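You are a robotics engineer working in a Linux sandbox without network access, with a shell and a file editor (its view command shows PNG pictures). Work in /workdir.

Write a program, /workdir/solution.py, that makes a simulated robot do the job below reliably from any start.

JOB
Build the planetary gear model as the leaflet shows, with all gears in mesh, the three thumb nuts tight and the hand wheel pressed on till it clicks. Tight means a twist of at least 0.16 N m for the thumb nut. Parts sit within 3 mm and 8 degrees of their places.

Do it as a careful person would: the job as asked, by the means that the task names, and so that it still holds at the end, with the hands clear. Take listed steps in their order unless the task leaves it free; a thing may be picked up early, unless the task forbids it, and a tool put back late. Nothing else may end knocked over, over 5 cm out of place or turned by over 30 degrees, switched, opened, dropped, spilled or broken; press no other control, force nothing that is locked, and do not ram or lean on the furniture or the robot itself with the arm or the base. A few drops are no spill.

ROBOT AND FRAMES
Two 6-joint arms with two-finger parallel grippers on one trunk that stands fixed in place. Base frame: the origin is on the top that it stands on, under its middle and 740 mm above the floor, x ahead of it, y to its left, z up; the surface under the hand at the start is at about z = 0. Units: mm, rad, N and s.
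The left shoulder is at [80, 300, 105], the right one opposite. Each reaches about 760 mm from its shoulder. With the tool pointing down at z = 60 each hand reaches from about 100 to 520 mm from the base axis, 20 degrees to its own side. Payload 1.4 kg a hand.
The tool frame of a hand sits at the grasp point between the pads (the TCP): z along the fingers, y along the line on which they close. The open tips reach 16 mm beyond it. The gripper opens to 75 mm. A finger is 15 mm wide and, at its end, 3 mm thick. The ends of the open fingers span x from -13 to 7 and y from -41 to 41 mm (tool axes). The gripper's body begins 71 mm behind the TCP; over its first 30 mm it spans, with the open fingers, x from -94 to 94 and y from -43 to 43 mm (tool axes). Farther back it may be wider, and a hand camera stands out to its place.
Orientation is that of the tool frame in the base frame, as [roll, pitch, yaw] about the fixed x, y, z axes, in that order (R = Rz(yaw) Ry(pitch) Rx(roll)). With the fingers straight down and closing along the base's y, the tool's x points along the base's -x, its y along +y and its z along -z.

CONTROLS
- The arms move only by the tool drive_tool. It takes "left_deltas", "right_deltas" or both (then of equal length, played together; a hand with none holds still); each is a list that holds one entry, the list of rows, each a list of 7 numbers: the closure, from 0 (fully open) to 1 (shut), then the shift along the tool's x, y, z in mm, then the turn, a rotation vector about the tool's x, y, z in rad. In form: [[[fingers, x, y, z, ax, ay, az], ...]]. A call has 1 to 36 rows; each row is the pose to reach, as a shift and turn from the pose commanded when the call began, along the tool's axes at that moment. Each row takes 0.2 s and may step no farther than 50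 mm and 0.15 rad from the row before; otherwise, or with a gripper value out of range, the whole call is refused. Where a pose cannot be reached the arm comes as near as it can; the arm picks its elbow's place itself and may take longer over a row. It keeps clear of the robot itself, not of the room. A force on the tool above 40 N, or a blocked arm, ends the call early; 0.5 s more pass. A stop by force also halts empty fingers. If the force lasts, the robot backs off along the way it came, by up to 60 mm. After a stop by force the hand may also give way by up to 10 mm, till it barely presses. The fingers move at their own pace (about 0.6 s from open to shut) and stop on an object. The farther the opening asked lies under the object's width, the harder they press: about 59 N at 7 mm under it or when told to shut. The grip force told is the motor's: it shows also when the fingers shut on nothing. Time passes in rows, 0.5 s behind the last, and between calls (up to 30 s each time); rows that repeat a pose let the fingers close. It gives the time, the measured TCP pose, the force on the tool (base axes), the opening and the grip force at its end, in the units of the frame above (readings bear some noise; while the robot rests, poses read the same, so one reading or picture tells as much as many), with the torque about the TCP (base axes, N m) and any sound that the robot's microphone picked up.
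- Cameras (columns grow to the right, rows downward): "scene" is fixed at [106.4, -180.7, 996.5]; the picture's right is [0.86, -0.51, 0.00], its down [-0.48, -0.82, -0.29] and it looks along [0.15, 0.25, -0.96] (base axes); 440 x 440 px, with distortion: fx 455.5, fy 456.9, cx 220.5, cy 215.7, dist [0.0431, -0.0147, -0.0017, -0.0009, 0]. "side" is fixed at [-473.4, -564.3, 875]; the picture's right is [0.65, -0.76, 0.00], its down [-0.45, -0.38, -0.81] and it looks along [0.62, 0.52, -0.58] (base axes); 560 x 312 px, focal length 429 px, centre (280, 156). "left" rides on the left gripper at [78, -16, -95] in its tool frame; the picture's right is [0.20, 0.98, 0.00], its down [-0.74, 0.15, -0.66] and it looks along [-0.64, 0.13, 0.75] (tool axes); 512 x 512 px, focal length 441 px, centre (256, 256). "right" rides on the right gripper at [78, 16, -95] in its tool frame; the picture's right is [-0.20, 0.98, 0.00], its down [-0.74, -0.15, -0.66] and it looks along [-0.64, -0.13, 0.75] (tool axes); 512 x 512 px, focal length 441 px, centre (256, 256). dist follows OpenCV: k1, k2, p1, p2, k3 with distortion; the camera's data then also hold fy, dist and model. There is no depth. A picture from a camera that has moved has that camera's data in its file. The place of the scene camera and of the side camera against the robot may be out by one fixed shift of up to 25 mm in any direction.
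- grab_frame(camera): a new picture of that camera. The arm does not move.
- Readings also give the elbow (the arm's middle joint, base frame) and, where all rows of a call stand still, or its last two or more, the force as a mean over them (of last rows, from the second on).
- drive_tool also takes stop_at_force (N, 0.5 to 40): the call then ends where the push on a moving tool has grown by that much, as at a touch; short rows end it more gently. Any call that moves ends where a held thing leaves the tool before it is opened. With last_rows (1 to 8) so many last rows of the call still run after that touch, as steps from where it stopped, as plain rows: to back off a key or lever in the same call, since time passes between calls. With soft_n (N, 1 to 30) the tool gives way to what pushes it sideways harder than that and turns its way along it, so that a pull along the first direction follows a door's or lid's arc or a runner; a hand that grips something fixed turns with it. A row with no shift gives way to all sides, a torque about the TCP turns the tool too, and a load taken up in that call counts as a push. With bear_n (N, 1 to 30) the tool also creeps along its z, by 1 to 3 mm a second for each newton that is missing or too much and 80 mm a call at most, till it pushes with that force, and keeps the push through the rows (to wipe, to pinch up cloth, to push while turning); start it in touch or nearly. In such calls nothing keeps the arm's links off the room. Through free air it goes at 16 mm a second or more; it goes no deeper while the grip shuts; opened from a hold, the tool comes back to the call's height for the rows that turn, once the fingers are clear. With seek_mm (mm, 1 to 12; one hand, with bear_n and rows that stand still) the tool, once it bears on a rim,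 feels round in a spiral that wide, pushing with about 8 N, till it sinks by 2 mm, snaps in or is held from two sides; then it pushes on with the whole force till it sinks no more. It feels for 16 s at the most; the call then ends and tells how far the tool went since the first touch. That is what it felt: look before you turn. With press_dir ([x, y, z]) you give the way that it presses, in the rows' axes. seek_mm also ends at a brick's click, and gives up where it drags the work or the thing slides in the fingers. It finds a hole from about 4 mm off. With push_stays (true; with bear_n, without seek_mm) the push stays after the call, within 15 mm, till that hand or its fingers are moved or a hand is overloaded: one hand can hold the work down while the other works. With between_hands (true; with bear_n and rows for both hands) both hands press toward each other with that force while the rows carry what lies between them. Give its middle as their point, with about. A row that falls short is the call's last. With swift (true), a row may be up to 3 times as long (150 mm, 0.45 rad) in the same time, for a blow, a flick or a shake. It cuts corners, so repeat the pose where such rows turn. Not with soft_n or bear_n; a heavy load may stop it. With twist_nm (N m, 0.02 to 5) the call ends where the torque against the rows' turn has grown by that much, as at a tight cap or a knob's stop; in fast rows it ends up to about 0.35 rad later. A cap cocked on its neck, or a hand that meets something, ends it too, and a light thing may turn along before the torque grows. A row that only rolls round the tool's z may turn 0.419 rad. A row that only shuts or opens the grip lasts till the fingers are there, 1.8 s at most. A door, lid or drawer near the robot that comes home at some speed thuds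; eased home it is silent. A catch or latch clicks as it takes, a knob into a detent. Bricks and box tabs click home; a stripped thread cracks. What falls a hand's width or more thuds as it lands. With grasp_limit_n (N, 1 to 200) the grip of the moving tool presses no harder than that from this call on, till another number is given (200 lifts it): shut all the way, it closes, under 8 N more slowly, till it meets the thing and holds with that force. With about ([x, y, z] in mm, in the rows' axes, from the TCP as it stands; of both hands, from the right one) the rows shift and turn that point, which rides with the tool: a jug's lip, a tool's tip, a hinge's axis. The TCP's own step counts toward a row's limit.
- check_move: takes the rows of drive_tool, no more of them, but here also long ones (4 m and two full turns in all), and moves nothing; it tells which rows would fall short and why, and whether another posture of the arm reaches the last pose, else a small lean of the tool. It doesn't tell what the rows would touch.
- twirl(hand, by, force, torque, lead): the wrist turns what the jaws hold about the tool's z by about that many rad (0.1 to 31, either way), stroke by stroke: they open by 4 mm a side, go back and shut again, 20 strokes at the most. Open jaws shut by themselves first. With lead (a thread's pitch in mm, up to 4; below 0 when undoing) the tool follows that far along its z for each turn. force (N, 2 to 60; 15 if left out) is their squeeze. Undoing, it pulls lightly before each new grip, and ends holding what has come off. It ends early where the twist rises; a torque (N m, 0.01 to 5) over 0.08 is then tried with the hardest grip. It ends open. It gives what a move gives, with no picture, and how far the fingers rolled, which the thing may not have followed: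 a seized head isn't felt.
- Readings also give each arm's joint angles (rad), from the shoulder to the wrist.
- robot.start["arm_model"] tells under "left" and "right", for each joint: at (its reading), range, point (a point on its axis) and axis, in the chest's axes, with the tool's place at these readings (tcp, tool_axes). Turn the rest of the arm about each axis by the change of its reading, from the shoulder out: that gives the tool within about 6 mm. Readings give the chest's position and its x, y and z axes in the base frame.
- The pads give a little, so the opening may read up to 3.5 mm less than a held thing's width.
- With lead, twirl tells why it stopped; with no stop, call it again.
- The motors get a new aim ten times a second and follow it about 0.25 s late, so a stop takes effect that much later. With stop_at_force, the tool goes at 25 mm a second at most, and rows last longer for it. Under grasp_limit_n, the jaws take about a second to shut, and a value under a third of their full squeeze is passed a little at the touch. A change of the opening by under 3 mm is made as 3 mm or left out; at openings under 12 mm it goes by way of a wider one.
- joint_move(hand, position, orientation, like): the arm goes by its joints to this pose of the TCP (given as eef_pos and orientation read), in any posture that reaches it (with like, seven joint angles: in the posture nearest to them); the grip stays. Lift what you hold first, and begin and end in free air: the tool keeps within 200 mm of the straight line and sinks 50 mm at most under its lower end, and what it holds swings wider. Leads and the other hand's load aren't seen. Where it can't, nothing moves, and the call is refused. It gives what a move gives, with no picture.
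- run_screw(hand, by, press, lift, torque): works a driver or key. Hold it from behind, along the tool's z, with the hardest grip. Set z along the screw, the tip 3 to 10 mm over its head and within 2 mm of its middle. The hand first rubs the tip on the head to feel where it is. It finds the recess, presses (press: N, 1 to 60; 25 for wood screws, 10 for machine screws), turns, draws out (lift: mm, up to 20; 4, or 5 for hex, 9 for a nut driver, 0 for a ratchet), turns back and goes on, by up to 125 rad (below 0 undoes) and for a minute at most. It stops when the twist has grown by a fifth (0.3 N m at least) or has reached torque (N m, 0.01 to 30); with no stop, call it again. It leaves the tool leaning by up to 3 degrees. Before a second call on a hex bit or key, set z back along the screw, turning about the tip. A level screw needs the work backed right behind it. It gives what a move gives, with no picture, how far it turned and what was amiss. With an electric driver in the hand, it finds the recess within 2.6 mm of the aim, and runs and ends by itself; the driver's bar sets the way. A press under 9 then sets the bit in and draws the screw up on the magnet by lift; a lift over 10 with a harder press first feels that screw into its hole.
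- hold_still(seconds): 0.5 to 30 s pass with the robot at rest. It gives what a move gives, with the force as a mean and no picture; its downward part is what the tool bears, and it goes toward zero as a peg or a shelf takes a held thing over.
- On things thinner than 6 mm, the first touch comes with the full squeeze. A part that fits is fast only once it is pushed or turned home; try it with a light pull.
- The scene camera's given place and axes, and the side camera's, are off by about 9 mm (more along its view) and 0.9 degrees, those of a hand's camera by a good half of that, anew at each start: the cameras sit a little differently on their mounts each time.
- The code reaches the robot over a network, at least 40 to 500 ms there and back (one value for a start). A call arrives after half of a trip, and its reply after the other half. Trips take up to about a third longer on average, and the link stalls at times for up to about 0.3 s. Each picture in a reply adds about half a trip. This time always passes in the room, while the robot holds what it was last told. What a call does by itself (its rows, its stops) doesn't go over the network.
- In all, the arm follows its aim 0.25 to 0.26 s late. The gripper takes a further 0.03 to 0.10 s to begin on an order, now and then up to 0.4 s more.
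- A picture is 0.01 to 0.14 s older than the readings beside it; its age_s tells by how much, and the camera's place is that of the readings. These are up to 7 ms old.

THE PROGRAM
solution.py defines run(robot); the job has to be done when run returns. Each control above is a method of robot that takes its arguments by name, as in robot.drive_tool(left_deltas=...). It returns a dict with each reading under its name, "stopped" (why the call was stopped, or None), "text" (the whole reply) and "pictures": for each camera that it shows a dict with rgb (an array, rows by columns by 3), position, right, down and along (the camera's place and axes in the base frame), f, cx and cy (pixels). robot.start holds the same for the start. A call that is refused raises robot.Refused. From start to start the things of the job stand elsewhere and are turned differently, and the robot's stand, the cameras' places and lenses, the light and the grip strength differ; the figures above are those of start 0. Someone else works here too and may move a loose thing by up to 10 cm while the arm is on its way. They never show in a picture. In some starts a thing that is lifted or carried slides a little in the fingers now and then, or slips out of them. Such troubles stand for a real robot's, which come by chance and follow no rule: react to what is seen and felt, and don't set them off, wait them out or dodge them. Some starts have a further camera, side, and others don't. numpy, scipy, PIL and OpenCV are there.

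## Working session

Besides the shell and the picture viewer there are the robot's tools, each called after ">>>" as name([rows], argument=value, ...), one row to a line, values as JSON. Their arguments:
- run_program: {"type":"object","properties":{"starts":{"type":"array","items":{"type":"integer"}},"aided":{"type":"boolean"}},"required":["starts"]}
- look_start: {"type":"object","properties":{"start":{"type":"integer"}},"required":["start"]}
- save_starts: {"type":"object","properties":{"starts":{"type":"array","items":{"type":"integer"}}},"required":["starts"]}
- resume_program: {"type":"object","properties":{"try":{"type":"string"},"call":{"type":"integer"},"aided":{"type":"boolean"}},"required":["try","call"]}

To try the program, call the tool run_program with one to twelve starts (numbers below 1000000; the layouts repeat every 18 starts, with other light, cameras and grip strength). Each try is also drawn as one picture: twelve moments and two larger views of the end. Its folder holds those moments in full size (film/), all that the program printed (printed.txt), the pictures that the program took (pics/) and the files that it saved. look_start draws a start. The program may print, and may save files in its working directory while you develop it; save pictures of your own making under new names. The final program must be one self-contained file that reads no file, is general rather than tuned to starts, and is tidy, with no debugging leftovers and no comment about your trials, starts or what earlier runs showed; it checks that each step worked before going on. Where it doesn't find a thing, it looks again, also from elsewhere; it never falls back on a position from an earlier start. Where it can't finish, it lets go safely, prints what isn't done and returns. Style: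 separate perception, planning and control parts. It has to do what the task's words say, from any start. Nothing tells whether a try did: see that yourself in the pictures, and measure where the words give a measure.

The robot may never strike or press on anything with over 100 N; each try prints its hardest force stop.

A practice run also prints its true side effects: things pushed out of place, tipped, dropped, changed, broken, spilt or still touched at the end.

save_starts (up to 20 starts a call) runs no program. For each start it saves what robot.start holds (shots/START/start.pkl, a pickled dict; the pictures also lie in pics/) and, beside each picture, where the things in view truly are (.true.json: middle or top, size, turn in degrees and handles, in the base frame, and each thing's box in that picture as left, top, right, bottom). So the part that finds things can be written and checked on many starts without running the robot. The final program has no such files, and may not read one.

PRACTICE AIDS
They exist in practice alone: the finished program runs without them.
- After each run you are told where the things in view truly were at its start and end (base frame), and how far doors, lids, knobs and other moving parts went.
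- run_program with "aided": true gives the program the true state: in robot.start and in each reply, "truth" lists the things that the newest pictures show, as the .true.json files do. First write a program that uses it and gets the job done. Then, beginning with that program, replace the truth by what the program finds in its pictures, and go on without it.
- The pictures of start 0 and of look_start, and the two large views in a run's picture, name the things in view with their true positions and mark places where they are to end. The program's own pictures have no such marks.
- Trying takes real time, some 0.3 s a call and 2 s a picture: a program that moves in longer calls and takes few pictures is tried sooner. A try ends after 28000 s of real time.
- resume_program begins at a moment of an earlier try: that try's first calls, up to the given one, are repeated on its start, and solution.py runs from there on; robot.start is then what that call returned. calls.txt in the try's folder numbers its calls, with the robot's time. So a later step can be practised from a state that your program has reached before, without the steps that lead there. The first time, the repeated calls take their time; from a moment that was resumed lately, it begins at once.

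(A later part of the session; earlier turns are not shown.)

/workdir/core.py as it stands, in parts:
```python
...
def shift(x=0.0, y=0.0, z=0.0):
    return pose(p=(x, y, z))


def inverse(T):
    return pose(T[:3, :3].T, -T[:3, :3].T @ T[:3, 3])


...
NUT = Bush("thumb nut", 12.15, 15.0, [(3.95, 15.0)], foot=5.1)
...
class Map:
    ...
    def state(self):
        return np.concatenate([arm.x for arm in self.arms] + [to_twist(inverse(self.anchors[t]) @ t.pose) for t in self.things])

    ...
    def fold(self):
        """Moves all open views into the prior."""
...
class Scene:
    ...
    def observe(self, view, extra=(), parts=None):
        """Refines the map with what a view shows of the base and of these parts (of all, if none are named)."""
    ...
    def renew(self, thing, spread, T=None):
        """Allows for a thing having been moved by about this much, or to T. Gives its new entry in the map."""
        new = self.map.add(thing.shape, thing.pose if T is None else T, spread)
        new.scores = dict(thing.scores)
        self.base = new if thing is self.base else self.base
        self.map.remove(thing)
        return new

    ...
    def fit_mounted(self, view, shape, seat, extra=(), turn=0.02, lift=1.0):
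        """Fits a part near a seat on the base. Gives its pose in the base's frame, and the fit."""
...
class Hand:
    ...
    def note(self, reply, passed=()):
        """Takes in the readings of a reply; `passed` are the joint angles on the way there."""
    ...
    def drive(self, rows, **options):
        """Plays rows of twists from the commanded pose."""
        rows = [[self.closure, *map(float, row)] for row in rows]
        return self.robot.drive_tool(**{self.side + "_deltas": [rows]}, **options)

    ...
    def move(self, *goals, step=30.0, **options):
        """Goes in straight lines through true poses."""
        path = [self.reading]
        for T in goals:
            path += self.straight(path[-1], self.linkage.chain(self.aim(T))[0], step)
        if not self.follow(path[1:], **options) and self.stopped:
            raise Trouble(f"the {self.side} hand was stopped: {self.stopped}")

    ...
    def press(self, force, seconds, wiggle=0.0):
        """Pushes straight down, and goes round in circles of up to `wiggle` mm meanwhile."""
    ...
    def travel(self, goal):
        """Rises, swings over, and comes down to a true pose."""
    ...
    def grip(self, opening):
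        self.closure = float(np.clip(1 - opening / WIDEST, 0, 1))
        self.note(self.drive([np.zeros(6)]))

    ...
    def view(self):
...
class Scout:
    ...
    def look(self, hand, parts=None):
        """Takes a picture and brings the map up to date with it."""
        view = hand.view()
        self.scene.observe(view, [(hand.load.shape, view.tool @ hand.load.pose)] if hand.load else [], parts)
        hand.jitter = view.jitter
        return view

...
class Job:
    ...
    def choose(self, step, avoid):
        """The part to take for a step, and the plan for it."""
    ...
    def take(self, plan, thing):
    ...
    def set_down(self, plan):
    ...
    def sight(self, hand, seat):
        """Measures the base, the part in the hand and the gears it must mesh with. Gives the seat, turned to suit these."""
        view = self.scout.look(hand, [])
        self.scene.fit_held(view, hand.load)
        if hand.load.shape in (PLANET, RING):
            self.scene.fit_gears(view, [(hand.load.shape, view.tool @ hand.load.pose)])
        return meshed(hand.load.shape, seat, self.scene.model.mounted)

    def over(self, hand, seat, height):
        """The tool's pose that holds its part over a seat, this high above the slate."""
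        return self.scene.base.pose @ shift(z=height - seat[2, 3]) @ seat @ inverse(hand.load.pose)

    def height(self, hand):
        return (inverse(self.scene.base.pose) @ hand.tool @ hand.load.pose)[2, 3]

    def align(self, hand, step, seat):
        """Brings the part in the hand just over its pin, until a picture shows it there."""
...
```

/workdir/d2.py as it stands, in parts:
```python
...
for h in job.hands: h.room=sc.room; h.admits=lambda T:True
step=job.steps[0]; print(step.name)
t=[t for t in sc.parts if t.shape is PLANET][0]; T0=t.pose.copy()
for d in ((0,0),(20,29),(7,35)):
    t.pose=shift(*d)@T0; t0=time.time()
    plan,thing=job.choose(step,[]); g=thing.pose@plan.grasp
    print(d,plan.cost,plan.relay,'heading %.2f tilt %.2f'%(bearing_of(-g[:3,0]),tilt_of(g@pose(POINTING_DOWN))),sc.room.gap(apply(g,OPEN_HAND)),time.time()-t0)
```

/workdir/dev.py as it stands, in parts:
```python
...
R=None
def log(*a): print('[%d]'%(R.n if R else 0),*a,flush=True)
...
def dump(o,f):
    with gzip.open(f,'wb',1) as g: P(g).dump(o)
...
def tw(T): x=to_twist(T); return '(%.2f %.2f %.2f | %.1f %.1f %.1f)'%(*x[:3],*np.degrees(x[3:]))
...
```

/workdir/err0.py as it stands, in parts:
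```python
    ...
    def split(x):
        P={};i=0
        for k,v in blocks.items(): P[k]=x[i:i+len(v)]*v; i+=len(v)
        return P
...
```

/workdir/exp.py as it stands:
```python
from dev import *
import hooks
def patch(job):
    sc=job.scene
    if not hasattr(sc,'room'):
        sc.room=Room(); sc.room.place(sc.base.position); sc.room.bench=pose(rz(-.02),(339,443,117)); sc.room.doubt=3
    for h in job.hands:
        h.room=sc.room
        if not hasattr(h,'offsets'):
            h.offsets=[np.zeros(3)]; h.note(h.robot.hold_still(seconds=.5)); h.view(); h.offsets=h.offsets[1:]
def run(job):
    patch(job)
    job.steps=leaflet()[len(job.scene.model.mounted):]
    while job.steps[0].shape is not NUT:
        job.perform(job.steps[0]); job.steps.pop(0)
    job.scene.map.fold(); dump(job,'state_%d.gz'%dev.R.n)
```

```bash
cd /workdir && grep -v "  move\|look\|mounted planet\|mounted sun" runs/025_start5/log.txt | cut -c1-170; ls runs/025_start5 runs/025_start5/ov | tail -30
```

```text
[443] ===== ring gear t=538
[443] take left ring ge(435,333,5.5 t0|1.80/9) cost 2.0  tilt 0.20
[448]   grip 24.5 F[-0.9  0.8  1.1] T[0. 0. 0.] w25.1 0.1
[451]   grip 4.5 F[0.4 0.5 2.1] T[ 0.03  0.05 -0.01] w13.7 56.7
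[454]  held 0.65 seen 0.32 (-0.10 0.07 1.14 | 0.2 -0.0 0.1) part in base (0.14 -0.38 68.08 | 0.6 0.0 -60.0)
[460]  held 0.69 seen 0.32 (-0.45 0.07 1.44 | 0.2 0.1 0.0) part in base (-0.07 1.04 23.00 | -0.1 0.2 -61.3)
[462]  held 0.70 seen 0.32 (-0.41 0.09 1.40 | 0.2 0.1 0.0) part in base (0.16 0.43 22.69 | -0.3 -0.1 -61.1)
[463]   press 4 5.9s {} F[ 1.2 -1.5  5.3] T[ 0.26 -0.06 -0.04] w13.7 (0.77 0.77 -0.03 | -0.0 -0.2 -61.0)
[464]   grip 21.7 F[ 0.6  0.4 -0.1] T[ 0.   -0.01 -0.01] w21.7 0.0
[466]  mounted ring gear 0.69 seen 0.43 (-0.03 0.25 0.53 | 0.1 0.1 0.2) yaw -0.8
[466] ===== sleeve on post 1 t=575
[466] take right sleeve(400,-235,6.2 t0|2.05/11) cost 3.3  tilt 0.20
[473]   grip 23.0 F[-2.1 -0.2 -0.3] T[ 0.04  0.03 -0.01] w23.0 0.1
[476]   grip 3.0 F[-0.6 -0.5  0.9] T[-0.03  0.    0.  ] w12.0 47.6
[479]  held 0.48 seen 0.49 (0.58 0.02 0.65 | -0.3 -0.0 -0.0) part in base (37.18 1.54 67.17 | -0.1 -0.5 44.9)
[482]  held 0.48 seen 0.49 (0.68 0.07 0.50 | -0.2 -0.0 -0.0) part in base (35.86 -0.06 53.18 | -0.0 0.3 45.2)
[483]   press 7 5.7s {} F[0.3 0.4 9.6] T[-0.04  0.02  0.01] w12.0 (36.51 0.59 11.87 | 0.3 -0.3 45.2)
[484]   grip 20.0 F[0.3 0.7 6.8] T[-0.04  0.    0.01] w20.1 1.2
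[486]  mounted sleeve 0.52 seen 0.45 (0.16 0.08 -0.34 | 0.4 0.1 -0.0) yaw 45.0
[486] ===== sleeve on post 2 t=606
[486] take right sleeve(401,-175,5.9 t0|2.11/12) cost 3.1  tilt 0.20
[491]   grip 23.0 F[0.3 0.1 0.4] T[ 0.02  0.01 -0.01] w23.0 0.0
[495]   grip 3.0 F[0.7 1.  1.5] T[ 0.   -0.01 -0.01] w12.0 46.8
[498]  held 0.45 seen 0.49 (0.94 0.24 0.53 | -0.0 -0.1 0.0) part in base (-18.60 32.71 66.26 | -0.3 -0.5 44.7)
[501]  held 0.46 seen 0.50 (0.80 0.17 0.61 | -0.1 -0.1 0.0) part in base (-18.00 31.20 53.80 | -0.3 -0.1 45.1)
[502]   press 7 5.8s {} F[0.5 1.2 6.9] T[-0.06 -0.04 -0.01] w12.0 (-17.78 31.48 13.00 | -0.1 -0.3 45.1)
[503]   grip 20.0 F[-0.2  0.9  5.4] T[-0.08 -0.02  0.  ] w20.1 1.2
[505]  mounted sleeve 0.53 seen 0.44 (-0.06 0.06 -0.31 | -0.2 -0.1 -0.0) yaw 45.0
[505] ===== sleeve on post 3 t=634
[505] take right sleeve(402,-115,5.9 t0|2.84/16) cost 2.7  tilt 0.00
[510]   grip 23.0 F[0.9 1.1 0.7] T[ 0.01 -0.01  0.01] w22.6 0.1
[514]   grip 3.0 F[-0.4 -1.2 -0.1] T[-0.03  0.    0.03] w11.8 49.6
[517]  held 0.30 seen 0.46 (-0.07 -0.07 0.14 | -0.1 -0.0 0.0) part in base (-18.92 -31.41 65.91 | 0.0 0.3 44.3)
[523]  held 0.28 seen 0.46 (-0.05 -0.17 0.18 | -0.2 0.1 0.0) part in base (-17.11 -30.51 53.70 | -0.1 0.1 45.0)
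[527]  held 0.34 seen 0.47 (-0.15 -0.10 0.29 | 0.1 0.0 0.0) part in base (-17.63 -31.10 54.56 | 0.5 -0.2 45.0)
[528]   press 7 5.8s {} F[-0.1  0.2  7.2] T[-0.01  0.02  0.  ] w11.8 (-17.42 -31.42 13.93 | 0.5 -0.6 45.0)
[529]   grip 19.8 F[-1.7 -0.8  1.2] T[ 0.03 -0.01  0.02] w19.9 0.3
[531]  mounted sleeve 0.61 seen 0.51 (0.07 -0.24 -0.12 | 0.2 -0.4 -0.0) yaw 45.0
[531] ===== bridge t=671
[531] take left bridge(428,197,19.9 t0|1.74/9) cost 1.9  tilt 0.20
[538]   grip 75.0 F[-0.7  0.2 -0.2] T[0.02 0.01 0.01] w74.7 0.1
[541]   grip 57.0 F[ 0.2 -0.4  2.1] T[ 0.01 -0.03  0.02] w64.6 47.4
[544]  held 0.71 seen 0.85 (-0.02 -0.61 0.46 | 0.4 -0.2 1.1) part in base (-0.46 -1.72 67.96 | 0.2 -0.2 1.2)
[550]  held 0.70 seen 0.85 (-0.13 -0.60 0.62 | 0.5 -0.2 1.2) part in base (0.31 0.07 54.54 | -0.1 -0.2 0.1)
[551]   press 7 3.9s {} F[-0.5  0.6  4.4] T[ 0.16 -0.06  0.04] w64.6 (0.75 0.07 32.45 | -0.2 -0.4 0.1)
[552]   grip 72.6 F[-0.6  0.  -0.2] T[ 0.02 -0.01 -0.02] w72.6 0.1
[554]  mounted bridge 0.67 seen 0.67 (0.13 0.04 0.09 | -0.1 -0.3 -0.0) yaw -0.0
0482_held.jpg
0486_look.jpg
0486_on_pla.jpg
0486_on_sle.jpg
0486_on_sun.jpg
0488_look.jpg
0490_look.jpg
0498_held.jpg
0501_held.jpg
0505_look.jpg
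0505_on_pla.jpg
0505_on_sle.jpg
0505_on_sun.jpg
0507_look.jpg
0509_look.jpg
0517_held.jpg
0523_held.jpg
0527_held.jpg
0531_look.jpg
0531_on_pla.jpg
0531_on_sle.jpg
0531_on_sun.jpg
0535_look.jpg
0537_look.jpg
0544_held.jpg
0550_held.jpg
0554_look.jpg
0554_on_bri.jpg
0554_on_pla.jpg
0554_on_sun.jpg
```

View /workdir/runs/025_start5/film.png

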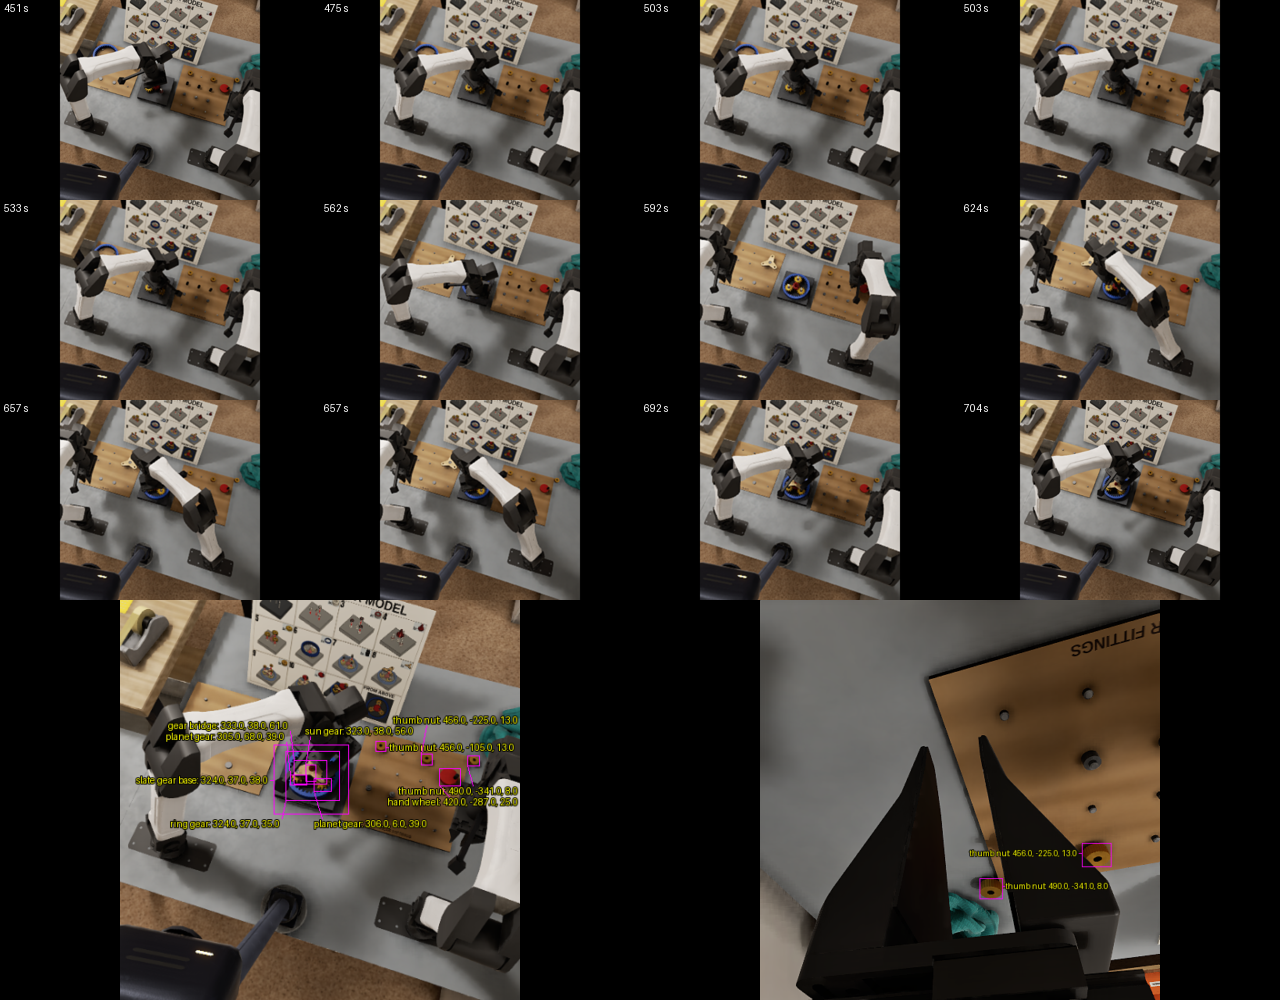

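```bash
cd /workdir && python3 - <<'E'
s=open('exp.py').read()
s=s.replace("import hooks\n","import hooks,dev\n",1)
s+='''    step=job.steps[0]
    while True:
        job.scene.map.fold()
        plan,thing=job.choose(step,[]); job.take(plan,thing)
        if not plan.relay: break
        job.set_down(plan)
    hand,scene=plan.hand,job.scene
    seat = inverse(scene.base.pose) @ plan.goal
    hand.travel(job.over(hand, seat, 65))
    scene.renew(scene.base, (1, 1, 5, 0.05, 0.05, 0.01))
    seat = job.sight(hand, seat)
    hand.move(job.over(hand, seat, 59), job.over(hand, seat, step.entry + 9), step=8)
    seat = job.align(hand, step, seat)
    job.seat,job.hand=seat,hand
    scene.map.fold(); dump(job,'state_%d.gz'%dev.R.n)
    hand.press(4,3)
    job.sight(hand,seat)
    for k in range(4):
        r=hand.robot.twirl(hand=hand.side,by=6.28 if k==0 else 25,force=15,torque=0.25,lead=1.25)
        hand.note(r); print(r['text'] if k==0 else [l for l in r['text'].split('\\n') if not l.startswith(('left','right','chest'))], list(r) if k==0 else '')
        log(state(hand),tw(inverse(scene.base.pose)@hand.tool),'height',job.height(hand), hand.u)
        v=hand.view(); scene.observe(v,[],[])
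        scene.fit_mounted(v,NUT,shift(z=job.height(hand)-39)@seat,lift=3)
'''
open('exp.py','w').write(s)
E
echo /workdir/runs/025_start5/state_531.gz > resume.txt
```

```text
(no output)
```

>>> resume_program(try="025_start5", call=531)

```text
start 5: the program ran to its end; ended at 822 s after 62 calls; force stops 0; side effects: gear nut2 is still touched; picture: runs/026_start5/film.png
truly, at the start (base frame, mm): slate gear base middle [324.0, 37.0, 38.0], turned -90.0 degrees; gear spacer middle [280.0, -105.0, 10.0], turned -90.0 degrees; gear spacer middle [280.0, -165.0, 10.0], turned -90.0 degrees; gear spacer middle [280.0, -225.0, 10.0], turned -90.0 degrees; gear spacer middle [280.0, -285.0, 10.0], turned -90.0 degrees; planet bearing middle [338.0, -105.0, 18.0], turned -90.0 degrees; planet gear middle [292.0, 393.0, 12.0], turned -90.0 degrees; pillar sleeve middle [396.0, -105.0, 15.0], turned -90.0 degrees; planet bearing middle [338.0, -165.0, 18.0], turned -90.0 degrees; planet gear middle [292.0, 321.0, 12.0], turned -90.0 degrees; pillar sleeve middle [396.0, -165.0, 15.0], turned -90.0 degrees; planet bearing middle [338.0, -225.0, 18.0], turned -90.0 degrees; planet gear middle [292.0, 249.0, 12.0], turned -90.0 degrees; pillar sleeve middle [396.0, -225.0, 15.0], turned -90.0 degrees; sun gear middle [151.0, 302.0, 23.0], turned 6.0 degrees; ring gear middle [420.0, 343.0, 16.0], turned -90.0 degrees
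truly, at the end (base frame, mm): slate gear base middle [327.0, 40.0, 38.0], turned -88.0 degrees; planet gear middle [310.0, 8.0, 39.0], turned 16.0 degrees; pillar sleeve middle [310.0, 8.0, 49.0], turned -44.0 degrees; planet gear middle [307.0, 71.0, 39.0], turned -167.0 degrees; pillar sleeve middle [307.0, 71.0, 49.0], turned -43.0 degrees; planet gear middle [362.0, 42.0, 39.0], turned -106.0 degrees; pillar sleeve middle [363.0, 42.0, 49.0], turned -44.0 degrees; sun gear middle [326.0, 40.0, 56.0], turned 35.0 degrees; ring gear middle [327.0, 40.0, 35.0], turned -149.0 degrees; gear bridge middle [336.0, 41.0, 61.0], turned -88.0 degrees; thumb nut middle [456.0, -105.0, 13.0], turned -90.0 degrees; thumb nut middle [490.0, -341.0, 8.0], turned -159.0 degrees; thumb nut middle [363.0, 42.0, 78.0], turned -169.0 degrees; hand wheel middle [420.0, -287.0, 25.0], turned -90.0 degrees; gear board middle [370.0, 285.0, 13.0], turned -90.0 degrees; fittings board middle [370.0, -195.0, 10.0], turned -90.0 degrees
[531] resumed /workdir/runs/025_start5/state_531.gz
```

```bash
cd /workdir && grep -v "  move\|look\|mounted planet\|mounted sun" runs/026_start5/log.txt | cut -c1-600; ls runs/026_start5 runs/026_start5/ov | tail -30
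```

```text
[531] ===== bridge t=0
[531] take left bridge(428,197,19.9 t0|1.74/9) cost 1.9  tilt 0.20
[538]   grip 75.0 F[ 0.  -0.4  0.4] T[ 0.   -0.01 -0.01] w74.7 0.1
[541]   grip 57.0 F[ 0.4 -0.4  2.8] T[ 0.04 -0.08  0.  ] w64.2 58.5
[544]  held 0.69 seen 0.85 (-0.08 -0.52 -0.01 | 0.3 0.1 1.3) part in base (-0.14 -0.16 68.30 | 0.1 -0.1 1.0)
[550]  held 0.72 seen 0.85 (-0.24 -0.49 0.19 | 0.4 0.1 1.4) part in base (-0.37 -0.56 55.98 | 0.0 0.1 0.0)
[554]  held 0.71 seen 0.85 (-0.25 -0.47 0.19 | 0.5 0.2 1.4) part in base (-0.13 0.76 52.24 | 0.3 -0.0 0.1)
[558]  held 0.71 seen 0.85 (-0.26 -0.47 0.19 | 0.5 0.2 1.4) part in base (0.14 0.46 53.22 | 0.0 -0.1 -0.1)
[559]   press 7 3.7s {} F[-0.1  0.5  7.7] T[0.13 0.   0.01] w64.2 (-0.53 0.62 32.09 | 0.0 -0.1 -0.2)
[560]   grip 72.2 F[-0.1  0.   0.5] T[ 0.    0.04 -0.02] w72.4 0.0
[562]  mounted bridge 0.67 seen 0.67 (-0.08 0.41 0.33 | 0.1 -0.3 0.1) yaw 0.1
[562] take right thumb n(459,-236,5.5 t0|1.99/11) cost 2.9  tilt 0.00
[568]   grip 34.0 F[-2.5 -0.4  0.3] T[-0.01  0.   -0.03] w34.2 0.0
[572]   grip 14.0 F[ 0.6 -0.9  1.7] T[0.02 0.   0.  ] w23.2 53.1
[577]  held 0.51 seen 0.63 (0.67 -0.19 -0.36 | 0.2 0.6 0.0) part in base (35.53 -1.57 63.61 | 0.8 -0.4 -165.4)
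[583]  held 0.44 seen 0.63 (0.62 -0.18 -0.34 | 0.3 0.7 -0.0) part in base (35.85 -0.41 54.49 | 0.0 -0.1 -164.9)
[584]   press 4 3.0s {} F[0.8 1.7 6.6] T[-0.03  0.1  -0.01] w23.2 (36.66 -0.45 45.65 | 0.5 0.1 -164.9)
[585]  held 0.43 seen 0.63 (0.51 -0.00 -0.09 | 0.3 0.8 0.0) part in base (36.77 -0.54 46.84 | 0.8 0.1 -164.9)
[586] !! twirl the arm has no room for the strokes []
time: 751.8
left_eef_pos: [218.2, 322.3, 145.2]
left_orientation: [3.119, -0.105, -3.046]
left_contact_force: [0.6, 0.1, -0.6]
left_wrist_torque: [0.01, -0.01, 0.01]
left_grip_width: 72.4
left_gripper_force: 0.1
left_joint angles: [-0.11, -0.166, 0.0, 1.92, 1.491, 1.593, -0.014]
left_elbow: [37.1, 297.0, 365.1]
right_eef_pos: [356.2, 42.8, 96.7]
right_orientation: [-3.098, 0.019, -0.979]
right_contact_force: [-2.8, -3.4, 0.2]
right_wrist_torque: [0.07, -0.01, 0.07]
right_grip_width: 23.6
right_gripper_force: 17.9
right_joint angles: [0.949, 0.789, 0.0, 0.838, 1.47, 1.569, -1.213]
right_elbow: [181.0, -131.8, 290.9]
chest position: [0.1, -0.1, 105.1]
chest axes: [[1.0, 0.0, 0.0], [0.0, 1.0, 0.0], [0.0, 0.0, 1.0]]
fingers rolled: 0.698
strokes: 1
stopped: the arm has no room for the strokes ['stopped', 'text', 'time', 'left_eef_pos', 'left_orientation', 'left_contact_force', 'left_wrist_torque', 'left_grip_width', 'left_gripper_force', 'left_joint angles', 'left_elbow', 'right_eef_pos', 'right_orientation', 'right_contact_force', 'right_wrist_torque', 'right_grip_width', 'right_gripper_force', 'right_joint angles', 'right_elbow', 'chest position', 'chest axes', 'fingers rolled', 'strokes', 'pictures']
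[586] F[-2.8 -3.4  0.2] T[ 0.07 -0.01  0.07] w23.6 (38.32 -1.63 67.30 | 159.9 -82.6 -0.4) height 46.630275259123216 [ 0.95 -0.78  0.6   0.14  0.    1.21]
[587]  mounted thumb nut 0.48 seen 0.64 (-0.08 0.66 -0.49 | -0.4 0.4 0.0) yaw -165.0
['time: 815.5', 'fingers rolled: 4.189', 'strokes: 8'] 
[588] F[-0.1 -0.2 -1. ] T[ 0.05  0.   -0.01] w37.6 (37.57 -0.51 64.16 | 152.9 -94.5 -0.6) height 43.48794942158564 [ 0.94 -0.73  0.52  0.17  0.01  1.07]
[589]  mounted thumb nut 0.44 seen 1.00 (-0.11 0.57 2.31 | 0.2 0.1 -0.0) yaw -165.0
[590] !! twirl the arm has no room for the strokes []
['time: 818.9', 'fingers rolled: 0.0', 'strokes: 0', 'stopped: the arm has no room for the strokes'] 
[590] F[-2.3 -1.3 -0.9] T[ 0.07 -0.04  0.02] w23.6 (37.29 -0.14 64.95 | 153.0 -94.8 -0.4) height 44.27559538533086 [ 0.94 -0.74  0.53  0.16  0.    1.06]
[591]  mounted thumb nut 0.41 seen 0.63 (-0.03 0.40 1.41 | -0.0 -0.2 -0.0) yaw -165.0
[592] !! twirl the wrist has no room to roll []
['time: 821.5', 'fingers rolled: 0.0', 'strokes: 0', 'stopped: the wrist has no room to roll'] 
[592] F[ 0.3 -0.1 -1.8] T[ 0.06 -0.1  -0.02] w23.4 (38.44 1.59 65.71 | -152.6 94.8 0.9) height 45.04033335753675 [ 0.94 -0.73  0.5   0.17  0.01  1.06]
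[593]  mounted thumb nut 0.43 seen 0.62 (-0.37 0.29 1.28 | 0.3 -1.0 0.0) yaw -165.0
film.png
log.txt
ov
pics
printed.txt
solution.py
state_531.gz
state_562.gz
state_583.gz

runs/026_start5/ov:
0535_look.jpg
0537_look.jpg
0544_held.jpg
0550_held.jpg
0554_held.jpg
0558_held.jpg
0562_look.jpg
0562_on_bri.jpg
0562_on_pla.jpg
0562_on_sun.jpg
0565_look.jpg
0567_look.jpg
0577_held.jpg
0583_held.jpg
0585_held.jpg
0587_on_thu.jpg
0589_on_thu.jpg
0591_on_thu.jpg
0593_on_thu.jpg
```

```bash
cd /workdir && cat > exp.py <<'E'
from dev import *
import hooks,dev
def roll(h,by,step=0.4,**o):
    n=int(abs(by)/step)+1
    h.note(h.drive([[0,0,0,0,0,by*k/n] for k in range(1,n+1)],**o))
    log('  roll %.2f'%by,'u5 %.2f'%h.u[5],state(h),h.reply[h.side+'_gripper_force'],'t',dev.R.t,'tcp',(inverse(JOB.scene.base.pose)@h.tool)[:3,3],h.stopped or '')
def run(job):
    global JOB
    JOB=job
    hand,seat,scene=job.hand,job.seat,job.scene
    hand.press(4,3)
    w=hand.opening
    hand.note(hand.drive([np.zeros(6)],grasp_limit_n=15))
    for k in range(16):
        roll(hand,hand.u[5]+1.85,twist_nm=0.12)
        stop=hand.stopped
        hand.grip(w+7)
        roll(hand,hand.u[5]-1.85)
        hand.load=None
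        v=job.scout.look(hand,[])
        z=(inverse(scene.base.pose)@hand.tool)[2,3]-21.5
        T,f=scene.fit_mounted(v,NUT,shift(z=z-39)@seat,lift=3)
        log('nut z',T[2,3],'base',tw(scene.base.pose))
        if stop: break
        if z>T[2,3]+1: hand.move(shift(z=T[2,3]-z)@hand.tool)
        hand.grip(w-10)
    scene.map.fold(); dump(job,'state_%d.gz'%dev.R.n)
    hand.closure=1.0; hand.note(hand.drive([np.zeros(6)],grasp_limit_n=200))
    for k in range(12):
        roll(hand,0.05,step=0.02)
E
echo /workdir/runs/026_start5/state_583.gz > resume.txt
```

```text
(no output)
```

>>> resume_program(try="026_start5", call=583)

```text
start 5: the program ran to its end; ended at 875 s after 85 calls; force stops 0; side effects: gear nut2 is still touched; picture: runs/027_start5/film.png
truly, at the start (base frame, mm): slate gear base middle [324.0, 37.0, 38.0], turned -90.0 degrees; gear spacer middle [280.0, -105.0, 10.0], turned -90.0 degrees; gear spacer middle [280.0, -165.0, 10.0], turned -90.0 degrees; gear spacer middle [280.0, -225.0, 10.0], turned -90.0 degrees; gear spacer middle [280.0, -285.0, 10.0], turned -90.0 degrees; planet bearing middle [338.0, -105.0, 18.0], turned -90.0 degrees; planet gear middle [292.0, 393.0, 12.0], turned -90.0 degrees; pillar sleeve middle [396.0, -105.0, 15.0], turned -90.0 degrees; planet bearing middle [338.0, -165.0, 18.0], turned -90.0 degrees; planet gear middle [292.0, 321.0, 12.0], turned -90.0 degrees; pillar sleeve middle [396.0, -165.0, 15.0], turned -90.0 degrees; planet bearing middle [338.0, -225.0, 18.0], turned -90.0 degrees; planet gear middle [292.0, 249.0, 12.0], turned -90.0 degrees; pillar sleeve middle [396.0, -225.0, 15.0], turned -90.0 degrees; sun gear middle [151.0, 302.0, 23.0], turned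 6.0 degrees; ring gear middle [420.0, 343.0, 16.0], turned -90.0 degrees
truly, at the end (base frame, mm): slate gear base middle [331.0, 40.0, 38.0], turned -88.0 degrees; planet gear middle [315.0, 8.0, 39.0], turned 16.0 degrees; pillar sleeve middle [315.0, 8.0, 49.0], turned -44.0 degrees; planet gear middle [312.0, 71.0, 39.0], turned -167.0 degrees; pillar sleeve middle [312.0, 71.0, 49.0], turned -43.0 degrees; planet gear middle [367.0, 42.0, 39.0], turned -106.0 degrees; pillar sleeve middle [368.0, 42.0, 49.0], turned -44.0 degrees; sun gear middle [331.0, 40.0, 56.0], turned 35.0 degrees; ring gear middle [332.0, 40.0, 35.0], turned -149.0 degrees; gear bridge middle [340.0, 41.0, 61.0], turned -88.0 degrees; thumb nut middle [456.0, -105.0, 13.0], turned -90.0 degrees; thumb nut middle [490.0, -341.0, 8.0], turned -159.0 degrees; thumb nut middle [367.0, 42.0, 72.0], turned 107.0 degrees; hand wheel middle [420.0, -287.0, 25.0], turned -90.0 degrees; gear board middle [370.0, 285.0, 13.0], turned -90.0 degrees; fittings board middle [370.0, -195.0, 10.0], turned -90.0 degrees
[583] resumed /workdir/runs/026_start5/state_583.gz
```

```bash
cd /workdir && grep -v "look\|mounted planet\|mounted sun" runs/027_start5/log.txt | cut -c1-200
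```

```text
[584]   press 4 3.0s {} F[-1.7 -2.5  1.3] T[ 0.01  0.06 -0.03] w23.2 (36.79 -0.51 45.72 | 0.8 -0.1 -164.9)
[586] !! drive_tool None ['right hand out of reach, approached as far as the arm can']
[586]   roll 3.76 u5 0.83 F[-8.3 -9.5 -2. ] T[ 0.42 -0.23  0.07] w23.8 18.4 t 749.8 tcp [41.15  4.59 65.89] 
[587] !! drive_tool None ['right hand out of reach, approached as far as the arm can']
[587]   grip 30.2 F[-0.1  0.6  0. ] T[-0.01  0.02  0.  ] w30.6 0.0
[588]   roll -1.03 u5 1.83 F[ 2.3  2.9 -0.2] T[-0.02  0.01 -0.04] w30.6 0.3 t 753.0 tcp [42.62  3.14 63.81] 
[589]  mounted thumb nut 0.14 seen 0.78 (0.02 -0.59 6.07 | 1.4 -0.1 0.0) yaw -165.0
[589] nut z 48.19320703315927 base (332.39 29.84 25.15 | -0.0 -0.0 -0.5)
[590]   grip 13.2 F[ 0.7  0.8 -0.2] T[-0.06  0.01 -0.01] w24.1 12.9
[591]   roll 3.69 u5 -1.66 F[ 2.   2.7 -0.3] T[-0.06 -0.01  0.02] w23.9 11.3 t 757.6 tcp [41.77  3.19 63.27] 
[592]   grip 30.2 F[ 0.3 -1.4 -1.1] T[ 0.02 -0.04  0.  ] w30.0 0.0
[593]   roll -3.51 u5 1.65 F[2.6 2.6 0.7] T[ 0.   -0.07 -0.03] w30.0 0.9 t 761.6 tcp [42.3   3.03 64.17] 
[594]  mounted thumb nut 0.15 seen 0.75 (0.15 -0.31 5.45 | -0.1 -0.8 -0.0) yaw -165.0
[594] nut z 47.776747757974206 base (332.39 29.84 25.15 | -0.0 -0.0 -0.5)
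[595]   grip 13.2 F[1.7 2.3 0.6] T[-0.18  0.09 -0.04] w24.1 13.5
[596]   roll 3.51 u5 -1.65 F[4.2 3.7 0.4] T[-0.06 -0.01  0.03] w23.9 13.4 t 766.0 tcp [42.37  2.64 62.7 ] 
[597]   grip 30.2 F[-1.  -0.4 -1.6] T[-0.01 -0.03  0.02] w30.0 0.1
[598]   roll -3.50 u5 1.65 F[2.5 2.7 1.9] T[-0.05  0.01 -0.04] w30.0 0.9 t 769.9 tcp [43.34  2.21 63.33] 
[599]  mounted thumb nut 0.16 seen 0.74 (0.08 -0.40 5.66 | 0.6 1.2 -0.0) yaw -165.0
[599] nut z 47.407518725604334 base (332.39 29.84 25.15 | -0.0 -0.0 -0.5)
[600]   grip 13.2 F[ 0.8 -1.5  0.1] T[-0.04  0.   -0.03] w24.3 13.9
[601]   roll 3.50 u5 -1.65 F[ 3.   3.4 -0.8] T[-0.14  0.1   0.01] w23.9 11.9 t 774.5 tcp [40.56  5.05 63.26] 
[602]   grip 30.2 F[-0.7 -0.3 -0.1] T[-0.03  0.04 -0.04] w30.0 0.1
[603]   roll -3.51 u5 1.65 F[1.8 3.  1.3] T[ 0.02 -0.03 -0.08] w30.0 0.4 t 778.4 tcp [42.83  2.14 64.13] 
[604]  mounted thumb nut 0.15 seen 0.75 (0.36 -0.45 4.94 | 1.0 -0.9 -0.0) yaw -165.0
[604] nut z 47.218071563343486 base (332.39 29.84 25.15 | -0.0 -0.0 -0.5)
[605]   grip 13.2 F[1.4 1.3 0. ] T[-0.02 -0.02 -0.02] w24.1 13.8
[606]   roll 3.51 u5 -1.66 F[3.9 3.7 0.2] T[-0.1   0.05  0.01] w23.9 12.5 t 782.9 tcp [41.74  3.74 62.59] 
[607]   grip 30.2 F[0. 1. 1.] T[-0.03  0.05  0.01] w30.0 0.3
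[608]   roll -3.51 u5 1.66 F[ 0.6  0.2 -0.3] T[ 0.   -0.03  0.01] w30.0 0.3 t 786.8 tcp [42.5   2.16 63.92] 
[609]  mounted thumb nut 0.14 seen 0.75 (0.35 -0.02 4.98 | -0.7 -1.5 -0.0) yaw -165.0
[609] nut z 47.88283727332892 base (332.39 29.84 25.15 | -0.0 -0.0 -0.5)
[610]   grip 13.2 F[ 0.6 -1.1  0.5] T[-0.01  0.02 -0.02] w24.1 14.2
[611]   roll 3.51 u5 -1.66 F[4.5 3.5 1.1] T[-0.08  0.09  0.  ] w23.9 13.8 t 791.3 tcp [41.65  3.43 62.48] 
[612]   grip 30.2 F[3.  2.4 0.8] T[-0.04  0.03  0.01] w30.0 0.2
[613]   roll -3.51 u5 1.66 F[1.8 2.9 0.8] T[-0.02  0.03  0.01] w30.0 0.8 t 794.9 tcp [42.69  2.72 63.44] 
[614]  mounted thumb nut 0.15 seen 0.75 (0.11 -0.49 5.86 | 1.6 0.7 -0.0) yaw -165.0
[614] nut z 47.69187418398187 base (332.39 29.84 25.15 | -0.0 -0.0 -0.5)
[615]   grip 13.2 F[2.9 2.6 0.7] T[-0.04  0.04  0.01] w23.9 14.0
[616]   roll 3.51 u5 -1.66 F[2.8 4.5 0.4] T[-0.13  0.07 -0.02] w23.9 13.8 t 800.0 tcp [42.01  2.82 62.86] 
[617]   grip 30.2 F[ 0.  -1.6  0. ] T[ 0.02 -0.02 -0.03] w30.0 0.1
[618]   roll -3.51 u5 1.65 F[2.4 1.9 1.6] T[-0.03 -0.01 -0.02] w30.0 0.9 t 803.6 tcp [43.76  1.88 63.67] 
[619]  mounted thumb nut 0.14 seen 0.75 (0.40 -0.20 6.01 | 0.1 -0.3 0.0) yaw -165.0
[619] nut z 48.21681166496434 base (332.39 29.84 25.15 | -0.0 -0.0 -0.5)
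[620]   grip 13.2 F[2.3 2.5 2.5] T[-0.03  0.06 -0.04] w23.9 13.5
[621]   roll 3.50 u5 -1.65 F[0.6 0.5 0. ] T[-0.05 -0.04  0.02] w23.9 13.8 t 808.1 tcp [41.49  2.79 62.73] 
[622]   grip 30.2 F[ 2.9  1.9 -0.3] T[0.   0.   0.02] w30.0 0.5
[623]   roll -3.50 u5 1.64 F[2.7 3.4 1.3] T[-0.06  0.04  0.  ] w30.0 0.6 t 811.3 tcp [42.47  2.57 63.52] 
[624]  mounted thumb nut 0.12 seen 0.75 (0.26 -0.35 6.07 | 0.4 -0.3 -0.0) yaw -165.0
[624] nut z 48.09498375480621 base (332.39 29.84 25.15 | -0.0 -0.0 -0.5)
[625]   grip 13.2 F[2.4 2.4 1.7] T[-0.1   0.09  0.01] w24.1 12.3
[626]   roll 3.51 u5 -1.66 F[2.7 2.8 0.5] T[-0.11  0.1   0.  ] w23.9 11.9 t 815.7 tcp [41.87  2.78 62.81] 
[627]   grip 30.2 F[1.2 0.8 0.6] T[0.02 0.02 0.02] w30.0 0.0
[628]   roll -3.51 u5 1.65 F[2.6 3.  1.2] T[ 0.03 -0.02 -0.05] w30.0 0.7 t 819.5 tcp [42.71  2.05 63.53] 
[629]  mounted thumb nut 0.13 seen 0.76 (0.54 -0.28 5.10 | 2.6 -1.3 -0.0) yaw -165.0
[629] nut z 47.15917566386956 base (332.39 29.84 25.15 | -0.0 -0.0 -0.5)
[630]   grip 13.2 F[1.4 2.  1.1] T[-0.03  0.01  0.  ] w24.1 13.1
[631]   roll 3.51 u5 -1.66 F[3.8 2.6 0.8] T[-0.06  0.01  0.05] w23.9 11.9 t 824.1 tcp [41.87  2.81 62.86] 
[632]   grip 30.2 F[-0.2 -0.1  1.4] T[-0.01 -0.01  0.03] w29.8 0.0
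[633]   roll -3.51 u5 1.65 F[2.2 2.3 0.4] T[-0.01 -0.03 -0.04] w30.0 1.0 t 827.8 tcp [43.15  2.   63.21] 
[634]  mounted thumb nut 0.12 seen 0.75 (0.29 -0.09 4.18 | -0.3 0.5 -0.0) yaw -165.0
[634] nut z 46.22085305084482 base (332.39 29.84 25.15 | -0.0 -0.0 -0.5)
[635]   grip 13.2 F[2.5 4.6 1.2] T[-0.11  0.06 -0.04] w24.1 13.5
[636]   roll 3.51 u5 -1.65 F[3.3 2.5 1.2] T[-0.01 -0.01  0.02] w23.8 11.9 t 832.2 tcp [42.    3.11 63.46] 
[637]   grip 30.2 F[1.  0.8 0.5] T[-0.02  0.03  0.03] w29.8 0.1
[638]   roll -3.50 u5 1.64 F[-0.1  0.9 -1. ] T[ 0.02 -0.03 -0.04] w29.8 0.7 t 835.9 tcp [43.73  1.46 63.83] 
[639]  mounted thumb nut 0.12 seen 0.76 (0.13 -0.34 5.06 | 0.6 0.7 -0.0) yaw -165.0
[639] nut z 47.97656405230585 base (332.39 29.84 25.15 | -0.0 -0.0 -0.5)
[640]   grip 13.2 F[2.9 2.  2.4] T[-0.11  0.03  0.01] w23.9 13.6
[641]   roll 3.50 u5 -1.65 F[3.2 2.9 0.2] T[-0.01 -0.03  0.03] w23.9 13.4 t 840.8 tcp [42.05  2.36 61.73] 
[642]   grip 30.2 F[1.5 1.3 0.4] T[ 0.   -0.07  0.02] w29.8 0.3
[643]   roll -3.51 u5 1.65 F[3.2 2.2 0. ] T[ 0.02 -0.01 -0.05] w30.0 0.5 t 844.2 tcp [42.64  2.16 63.94] 
[644]  mounted thumb nut 0.14 seen 0.74 (-0.06 -0.16 -0.33 | -0.4 0.7 0.0) yaw -165.0
[644] nut z 42.16016325658653 base (332.39 29.84 25.15 | -0.0 -0.0 -0.5)
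[645]   grip 13.2 F[2.7 2.8 0.4] T[-0.08  0.04 -0.04] w23.8 13.3
[646]   roll 3.51 u5 -1.65 F[4.3 4.8 0.9] T[-0.05  0.02  0.07] w23.9 14.4 t 848.6 tcp [40.73  4.02 63.31] 
[647]   grip 30.2 F[ 0.3  0.6 -0.6] T[-0.01  0.01  0.01] w30.0 0.0
[648]   roll -3.50 u5 1.65 F[2.  0.7 0.2] T[ 0.01 -0.03 -0.02] w30.0 0.5 t 852.5 tcp [43.28  1.73 63.09] 
[649]  mounted thumb nut 0.15 seen 0.74 (-0.42 0.11 -2.59 | -0.2 1.4 0.0) yaw -165.0
[649] nut z 39.028995515500895 base (332.39 29.84 25.15 | -0.0 -0.0 -0.5)
[650]   move [-1.   0.8  0.7] F [ 1.1  1.  -0.6]
[651]   grip 13.2 F[ 0.3 -0.2  0.1] T[-0.01  0.01 -0.06] w23.9 14.7
[652] !! drive_tool stopped in row 3 (right hand): the torque grew by the amount asked; the commanded pose is now the measured one []
[652]   roll 3.50 u5 1.35 F[2.3 2.4 3.9] T[-0.04  0.08 -0.05] w23.9 13.5 t 856.2 tcp [42.63  4.37 62.93] stopped in row 3 (right hand): the torque grew by the amount asked; the commanded pose is now t
[653]   grip 30.2 F[ 0.4 -0.3  1.3] T[ 0.05 -0.01 -0.03] w29.8 0.1
[654]   roll -0.50 u5 1.85 F[1.8 2.1 0.1] T[-0.04 -0.01 -0.03] w29.8 0.1 t 858.5 tcp [41.31  3.8  59.45] 
[655]  mounted thumb nut 0.12 seen 0.75 (-0.39 -0.15 0.15 | 2.6 0.7 -0.0) yaw -165.0
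[655] nut z 38.47570763128651 base (332.39 29.84 25.15 | -0.0 -0.0 -0.5)
[657]   roll 0.05 u5 1.83 F[ 0.4  1.4 -0.3] T[-0.33  0.    0.14] w23.6 59.3 t 861.2 tcp [42.5   5.34 59.95] 
[658]   roll 0.05 u5 1.79 F[-0.6  0.3  0. ] T[-0.54  0.05  0.21] w23.6 58.8 t 862.4 tcp [43.04  5.03 59.85] 
[659]   roll 0.05 u5 1.74 F[ 0.8  0.7 -0.1] T[-0.54  0.1   0.18] w23.6 59.7 t 863.7 tcp [42.99  4.89 59.81] 
[660]   roll 0.05 u5 1.69 F[ 2.1  1.8 -0.3] T[-0.51  0.16  0.16] w23.4 59.0 t 864.9 tcp [43.18  4.37 60.11] 
[661]   roll 0.05 u5 1.64 F[3.5 2.8 0.7] T[-0.54  0.22  0.24] w23.4 59.0 t 866.2 tcp [43.2   4.33 60.42] 
[662]   roll 0.05 u5 1.60 F[ 0.5 -0.2  0. ] T[-0.52  0.21  0.28] w23.4 59.2 t 867.4 tcp [43.16  4.24 59.95] 
[663]   roll 0.05 u5 1.54 F[3.  5.9 1.3] T[-0.66  0.31  0.25] w23.4 58.9 t 868.7 tcp [43.09  4.25 60.4 ] 
[664]   roll 0.05 u5 1.49 F[ 1.2  0.8 -0.2] T[-0.52  0.29  0.29] w23.4 58.9 t 870.1 tcp [42.9   3.57 59.86] 
[665]   roll 0.05 u5 1.45 F[1. 1. 0.] T[-0.58  0.33  0.25] w23.2 58.7 t 871.5 tcp [43.4   3.06 59.97] 
[666]   roll 0.05 u5 1.41 F[ 0.7 -0.9  0.2] T[-0.46  0.22  0.37] w23.2 59.0 t 872.8 tcp [43.43  3.   59.99] 
[667]   roll 0.05 u5 1.36 F[-1.4 -2.7  0. ] T[-0.32  0.1   0.44] w23.2 59.8 t 874.0 tcp [43.58  3.08 60.36] 
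[668]   roll 0.05 u5 1.31 F[3.3 3.9 1.2] T[-0.46  0.33  0.41] w23.4 59.0 t 875.3 tcp [43.09  3.43 60.91] 
```

```bash
cd /workdir && sed -n 580,592p runs/027_start5/calls.txt | cut -c1-300; cat > exp.py <<'E'
from dev import *
import hooks,dev
def short(t): return [l for l in t.split('\n') if not l.startswith(('left','chest'))]
def run(job):
    hand,seat,scene=job.hand,job.seat,job.scene
    print(hand.linkage.low,hand.linkage.high,hand.u)
    def chk():
        rows=[[hand.closure,0,0,0,0,0,0.376*k] for k in range(1,11)]
        print(hand.robot.check_move(right_deltas=[rows])['text'])
    chk()
    hand.press(4,3); print(hand.u)
    chk()
    for k in range(6):
        r=hand.note(hand.drive([[0,0,0,0,0,0.3]])); print(hand.u,hand.told,short(r['text']) if hand.fell_short else '')
E

```

```text
580 740.4 s drive_tool
581 741.9 s drive_tool
582 743.4 s drive_tool
583 743.5 s grab_frame
584 747.2 s drive_tool
585 748.5 s drive_tool
586 749.8 s drive_tool
587 751.6 s drive_tool
588 753.0 s drive_tool
589 753.1 s grab_frame
590 754.6 s drive_tool
591 757.6 s drive_tool
592 759.0 s drive_tool
```

>>> resume_program(try="026_start5", call=583)

```text
start 5: the program ran to its end; ended at 752 s after 9 calls; force stops 0; side effects: gear nut2 is still touched; picture: runs/028_start5/film.png
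truly, at the start (base frame, mm): slate gear base middle [324.0, 37.0, 38.0], turned -90.0 degrees; gear spacer middle [280.0, -105.0, 10.0], turned -90.0 degrees; gear spacer middle [280.0, -165.0, 10.0], turned -90.0 degrees; gear spacer middle [280.0, -225.0, 10.0], turned -90.0 degrees; gear spacer middle [280.0, -285.0, 10.0], turned -90.0 degrees; planet bearing middle [338.0, -105.0, 18.0], turned -90.0 degrees; planet gear middle [292.0, 393.0, 12.0], turned -90.0 degrees; pillar sleeve middle [396.0, -105.0, 15.0], turned -90.0 degrees; planet bearing middle [338.0, -165.0, 18.0], turned -90.0 degrees; planet gear middle [292.0, 321.0, 12.0], turned -90.0 degrees; pillar sleeve middle [396.0, -165.0, 15.0], turned -90.0 degrees; planet bearing middle [338.0, -225.0, 18.0], turned -90.0 degrees; planet gear middle [292.0, 249.0, 12.0], turned -90.0 degrees; pillar sleeve middle [396.0, -225.0, 15.0], turned -90.0 degrees; sun gear middle [151.0, 302.0, 23.0], turned 6.0 degrees; ring gear middle [420.0, 343.0, 16.0], turned -90.0 degrees
truly, at the end (base frame, mm): slate gear base middle [330.0, 44.0, 38.0], turned -85.0 degrees; planet gear middle [315.0, 12.0, 39.0], turned 19.0 degrees; planet gear middle [309.0, 74.0, 39.0], turned -163.0 degrees; planet gear middle [366.0, 48.0, 39.0], turned -102.0 degrees; pillar sleeve middle [366.0, 48.0, 49.0], turned -40.0 degrees; sun gear middle [330.0, 44.0, 56.0], turned 39.0 degrees; ring gear middle [331.0, 44.0, 35.0], turned -145.0 degrees; gear bridge middle [339.0, 46.0, 61.0], turned -84.0 degrees; thumb nut middle [456.0, -105.0, 13.0], turned -90.0 degrees; thumb nut middle [490.0, -341.0, 8.0], turned -159.0 degrees; thumb nut middle [366.0, 48.0, 79.0], turned 28.0 degrees; hand wheel middle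 [420.0, -287.0, 25.0], turned -90.0 degrees; gear board middle [370.0, 285.0, 13.0], turned -90.0 degrees; gear model leaflet middle [625.0, 77.0, 133.0], turned -93.0 degrees; fittings board middle [370.0, -195.0, 10.0], turned -90.0 degrees; tape dispenser middle [500.0, 530.0, 156.0], turned -10.0 degrees
[583] resumed /workdir/runs/026_start5/state_583.gz
```

```bash
cd /workdir && cat runs/028_start5/log.txt | cut -c1-900
```

```text
[-2.58 -3.11 -0.21 -2.87 -1.54 -2.06] [3.02 0.49 2.81 0.21 1.54 2.06] [ 0.95 -0.94  0.83  0.07  0.01  1.91]
right hand would fall short: row 3, 4, 5, 6, 7, 8, 9 (row 3: joint 4 at its end (1 is at the shoulder); short by 2.0 mm and 0.314 rad; another posture of the arm reaches the last pose)
[585]   press 4 3.0s {} F[-0.3  0.1  3.2] T[-0.05  0.04 -0.02] w23.2 (36.61 -0.12 45.75 | 0.5 -0.1 -164.9)
[ 0.95 -0.94  0.87  0.03  0.    1.91]
right hand would fall short: row 3, 4, 5, 6, 7, 8 (row 3: joint 4 at its end (1 is at the shoulder); short by 2.0 mm and 0.07 rad; another posture of the arm reaches the last pose)
[ 0.95 -0.88  0.76  0.07  0.01  1.61] [356.6  43.4  98.3] 
[ 0.95 -0.8   0.62  0.14  0.01  1.31] [356.4  42.7  97.8] 
[ 0.94 -0.71  0.46  0.17  0.01  0.99] [360.2  51.1  97.3] 
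[590] !! drive_tool None ['right hand out of reach, approached as far as the arm can']
[ 0.93 -0.7   0.44  0.17  0.01  0.89] [360.2  51.4  97. ] ['time: 750.7', 'right_eef_pos: [360.2, 51.4, 97.0]', 'right_orientation: [-3.077, 0.068, -1.321]', 'right_contact_force: [-9.4, -10.4, 0.2]', 'right_wrist_torque: [0.2, 0.09, 0.04]', 'right_grip_width: 23.4', 'right_gripper_force: 54.2', 'right_joint angles: [0.934, 0.876, 0.0, 0.672, 1.499, 1.56, -0.883]', 'right_elbow: [193.2, -120.9, 274.0]', 'right hand out of reach, approached as far as the arm can: row 1 (row 1: joint 4 at its end (1 is at the shoulder); short by 2.0 mm and 0.175 rad)', "right joints allow a turn about the tool's z of: [0.0, -1.047]"]
[591] !! drive_tool None ['right hand out of reach, approached as far as the arm can']
[ 0.92 -0.69  0.43  0.16  0.01  0.75] [360.   51.2  96.6] ['time: 751.6', 'right_eef_pos: [360.0, 51.2, 96.6]', 'right_orientation: [-3.075, 0.085, -1.463]', 'right_contact_force: [1.4, 0.5, 1.7]', 'right_wrist_torque: [-0.11, 0.4, 0.04]', 'right_grip_width: 23.4', 'right_gripper_force: 53.6', 'right_joint angles: [0.925, 0.883, 0.0, 0.658, 1.492, 1.56, -0.75]', 'right_elbow: [195.1, -121.0, 272.1]', 'right hand out of reach, approached as far as the arm can: row 1 (row 1: joint 4 at its end (1 is at the shoulder); short by 2.0 mm and 0.122 rad)', "right joints allow a turn about the tool's z of: [0.0, -1.222]"]
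[592] !! drive_tool None ['right hand out of reach, approached as far as the arm can']
[ 0.91 -0.68  0.41  0.15  0.02  0.58] [360.   50.9  96.4] ['time: 752.4', 'right_eef_pos: [360.0, 50.9, 96.4]', 'right_orientation: [-3.086, 0.111, -1.644]', 'right_contact_force: [4.0, 4.9, 8.6]', 'right_wrist_torque: [-0.08, 0.35, 0.02]', 'right_grip_width: 23.4', 'right_gripper_force: 53.7', 'right_joint angles: [0.911, 0.888, 0.0, 0.648, 1.48, 1.555, -0.583]', 'right_elbow: [197.9, -121.9, 271.1]', 'right hand out of reach, approached as far as the arm can: row 1 (row 1: joint 4 at its end (1 is at the shoulder); short by 2.0 mm and 0.122 rad)', "right joints allow a turn about the tool's z of: [0.0, -1.396]"]
```

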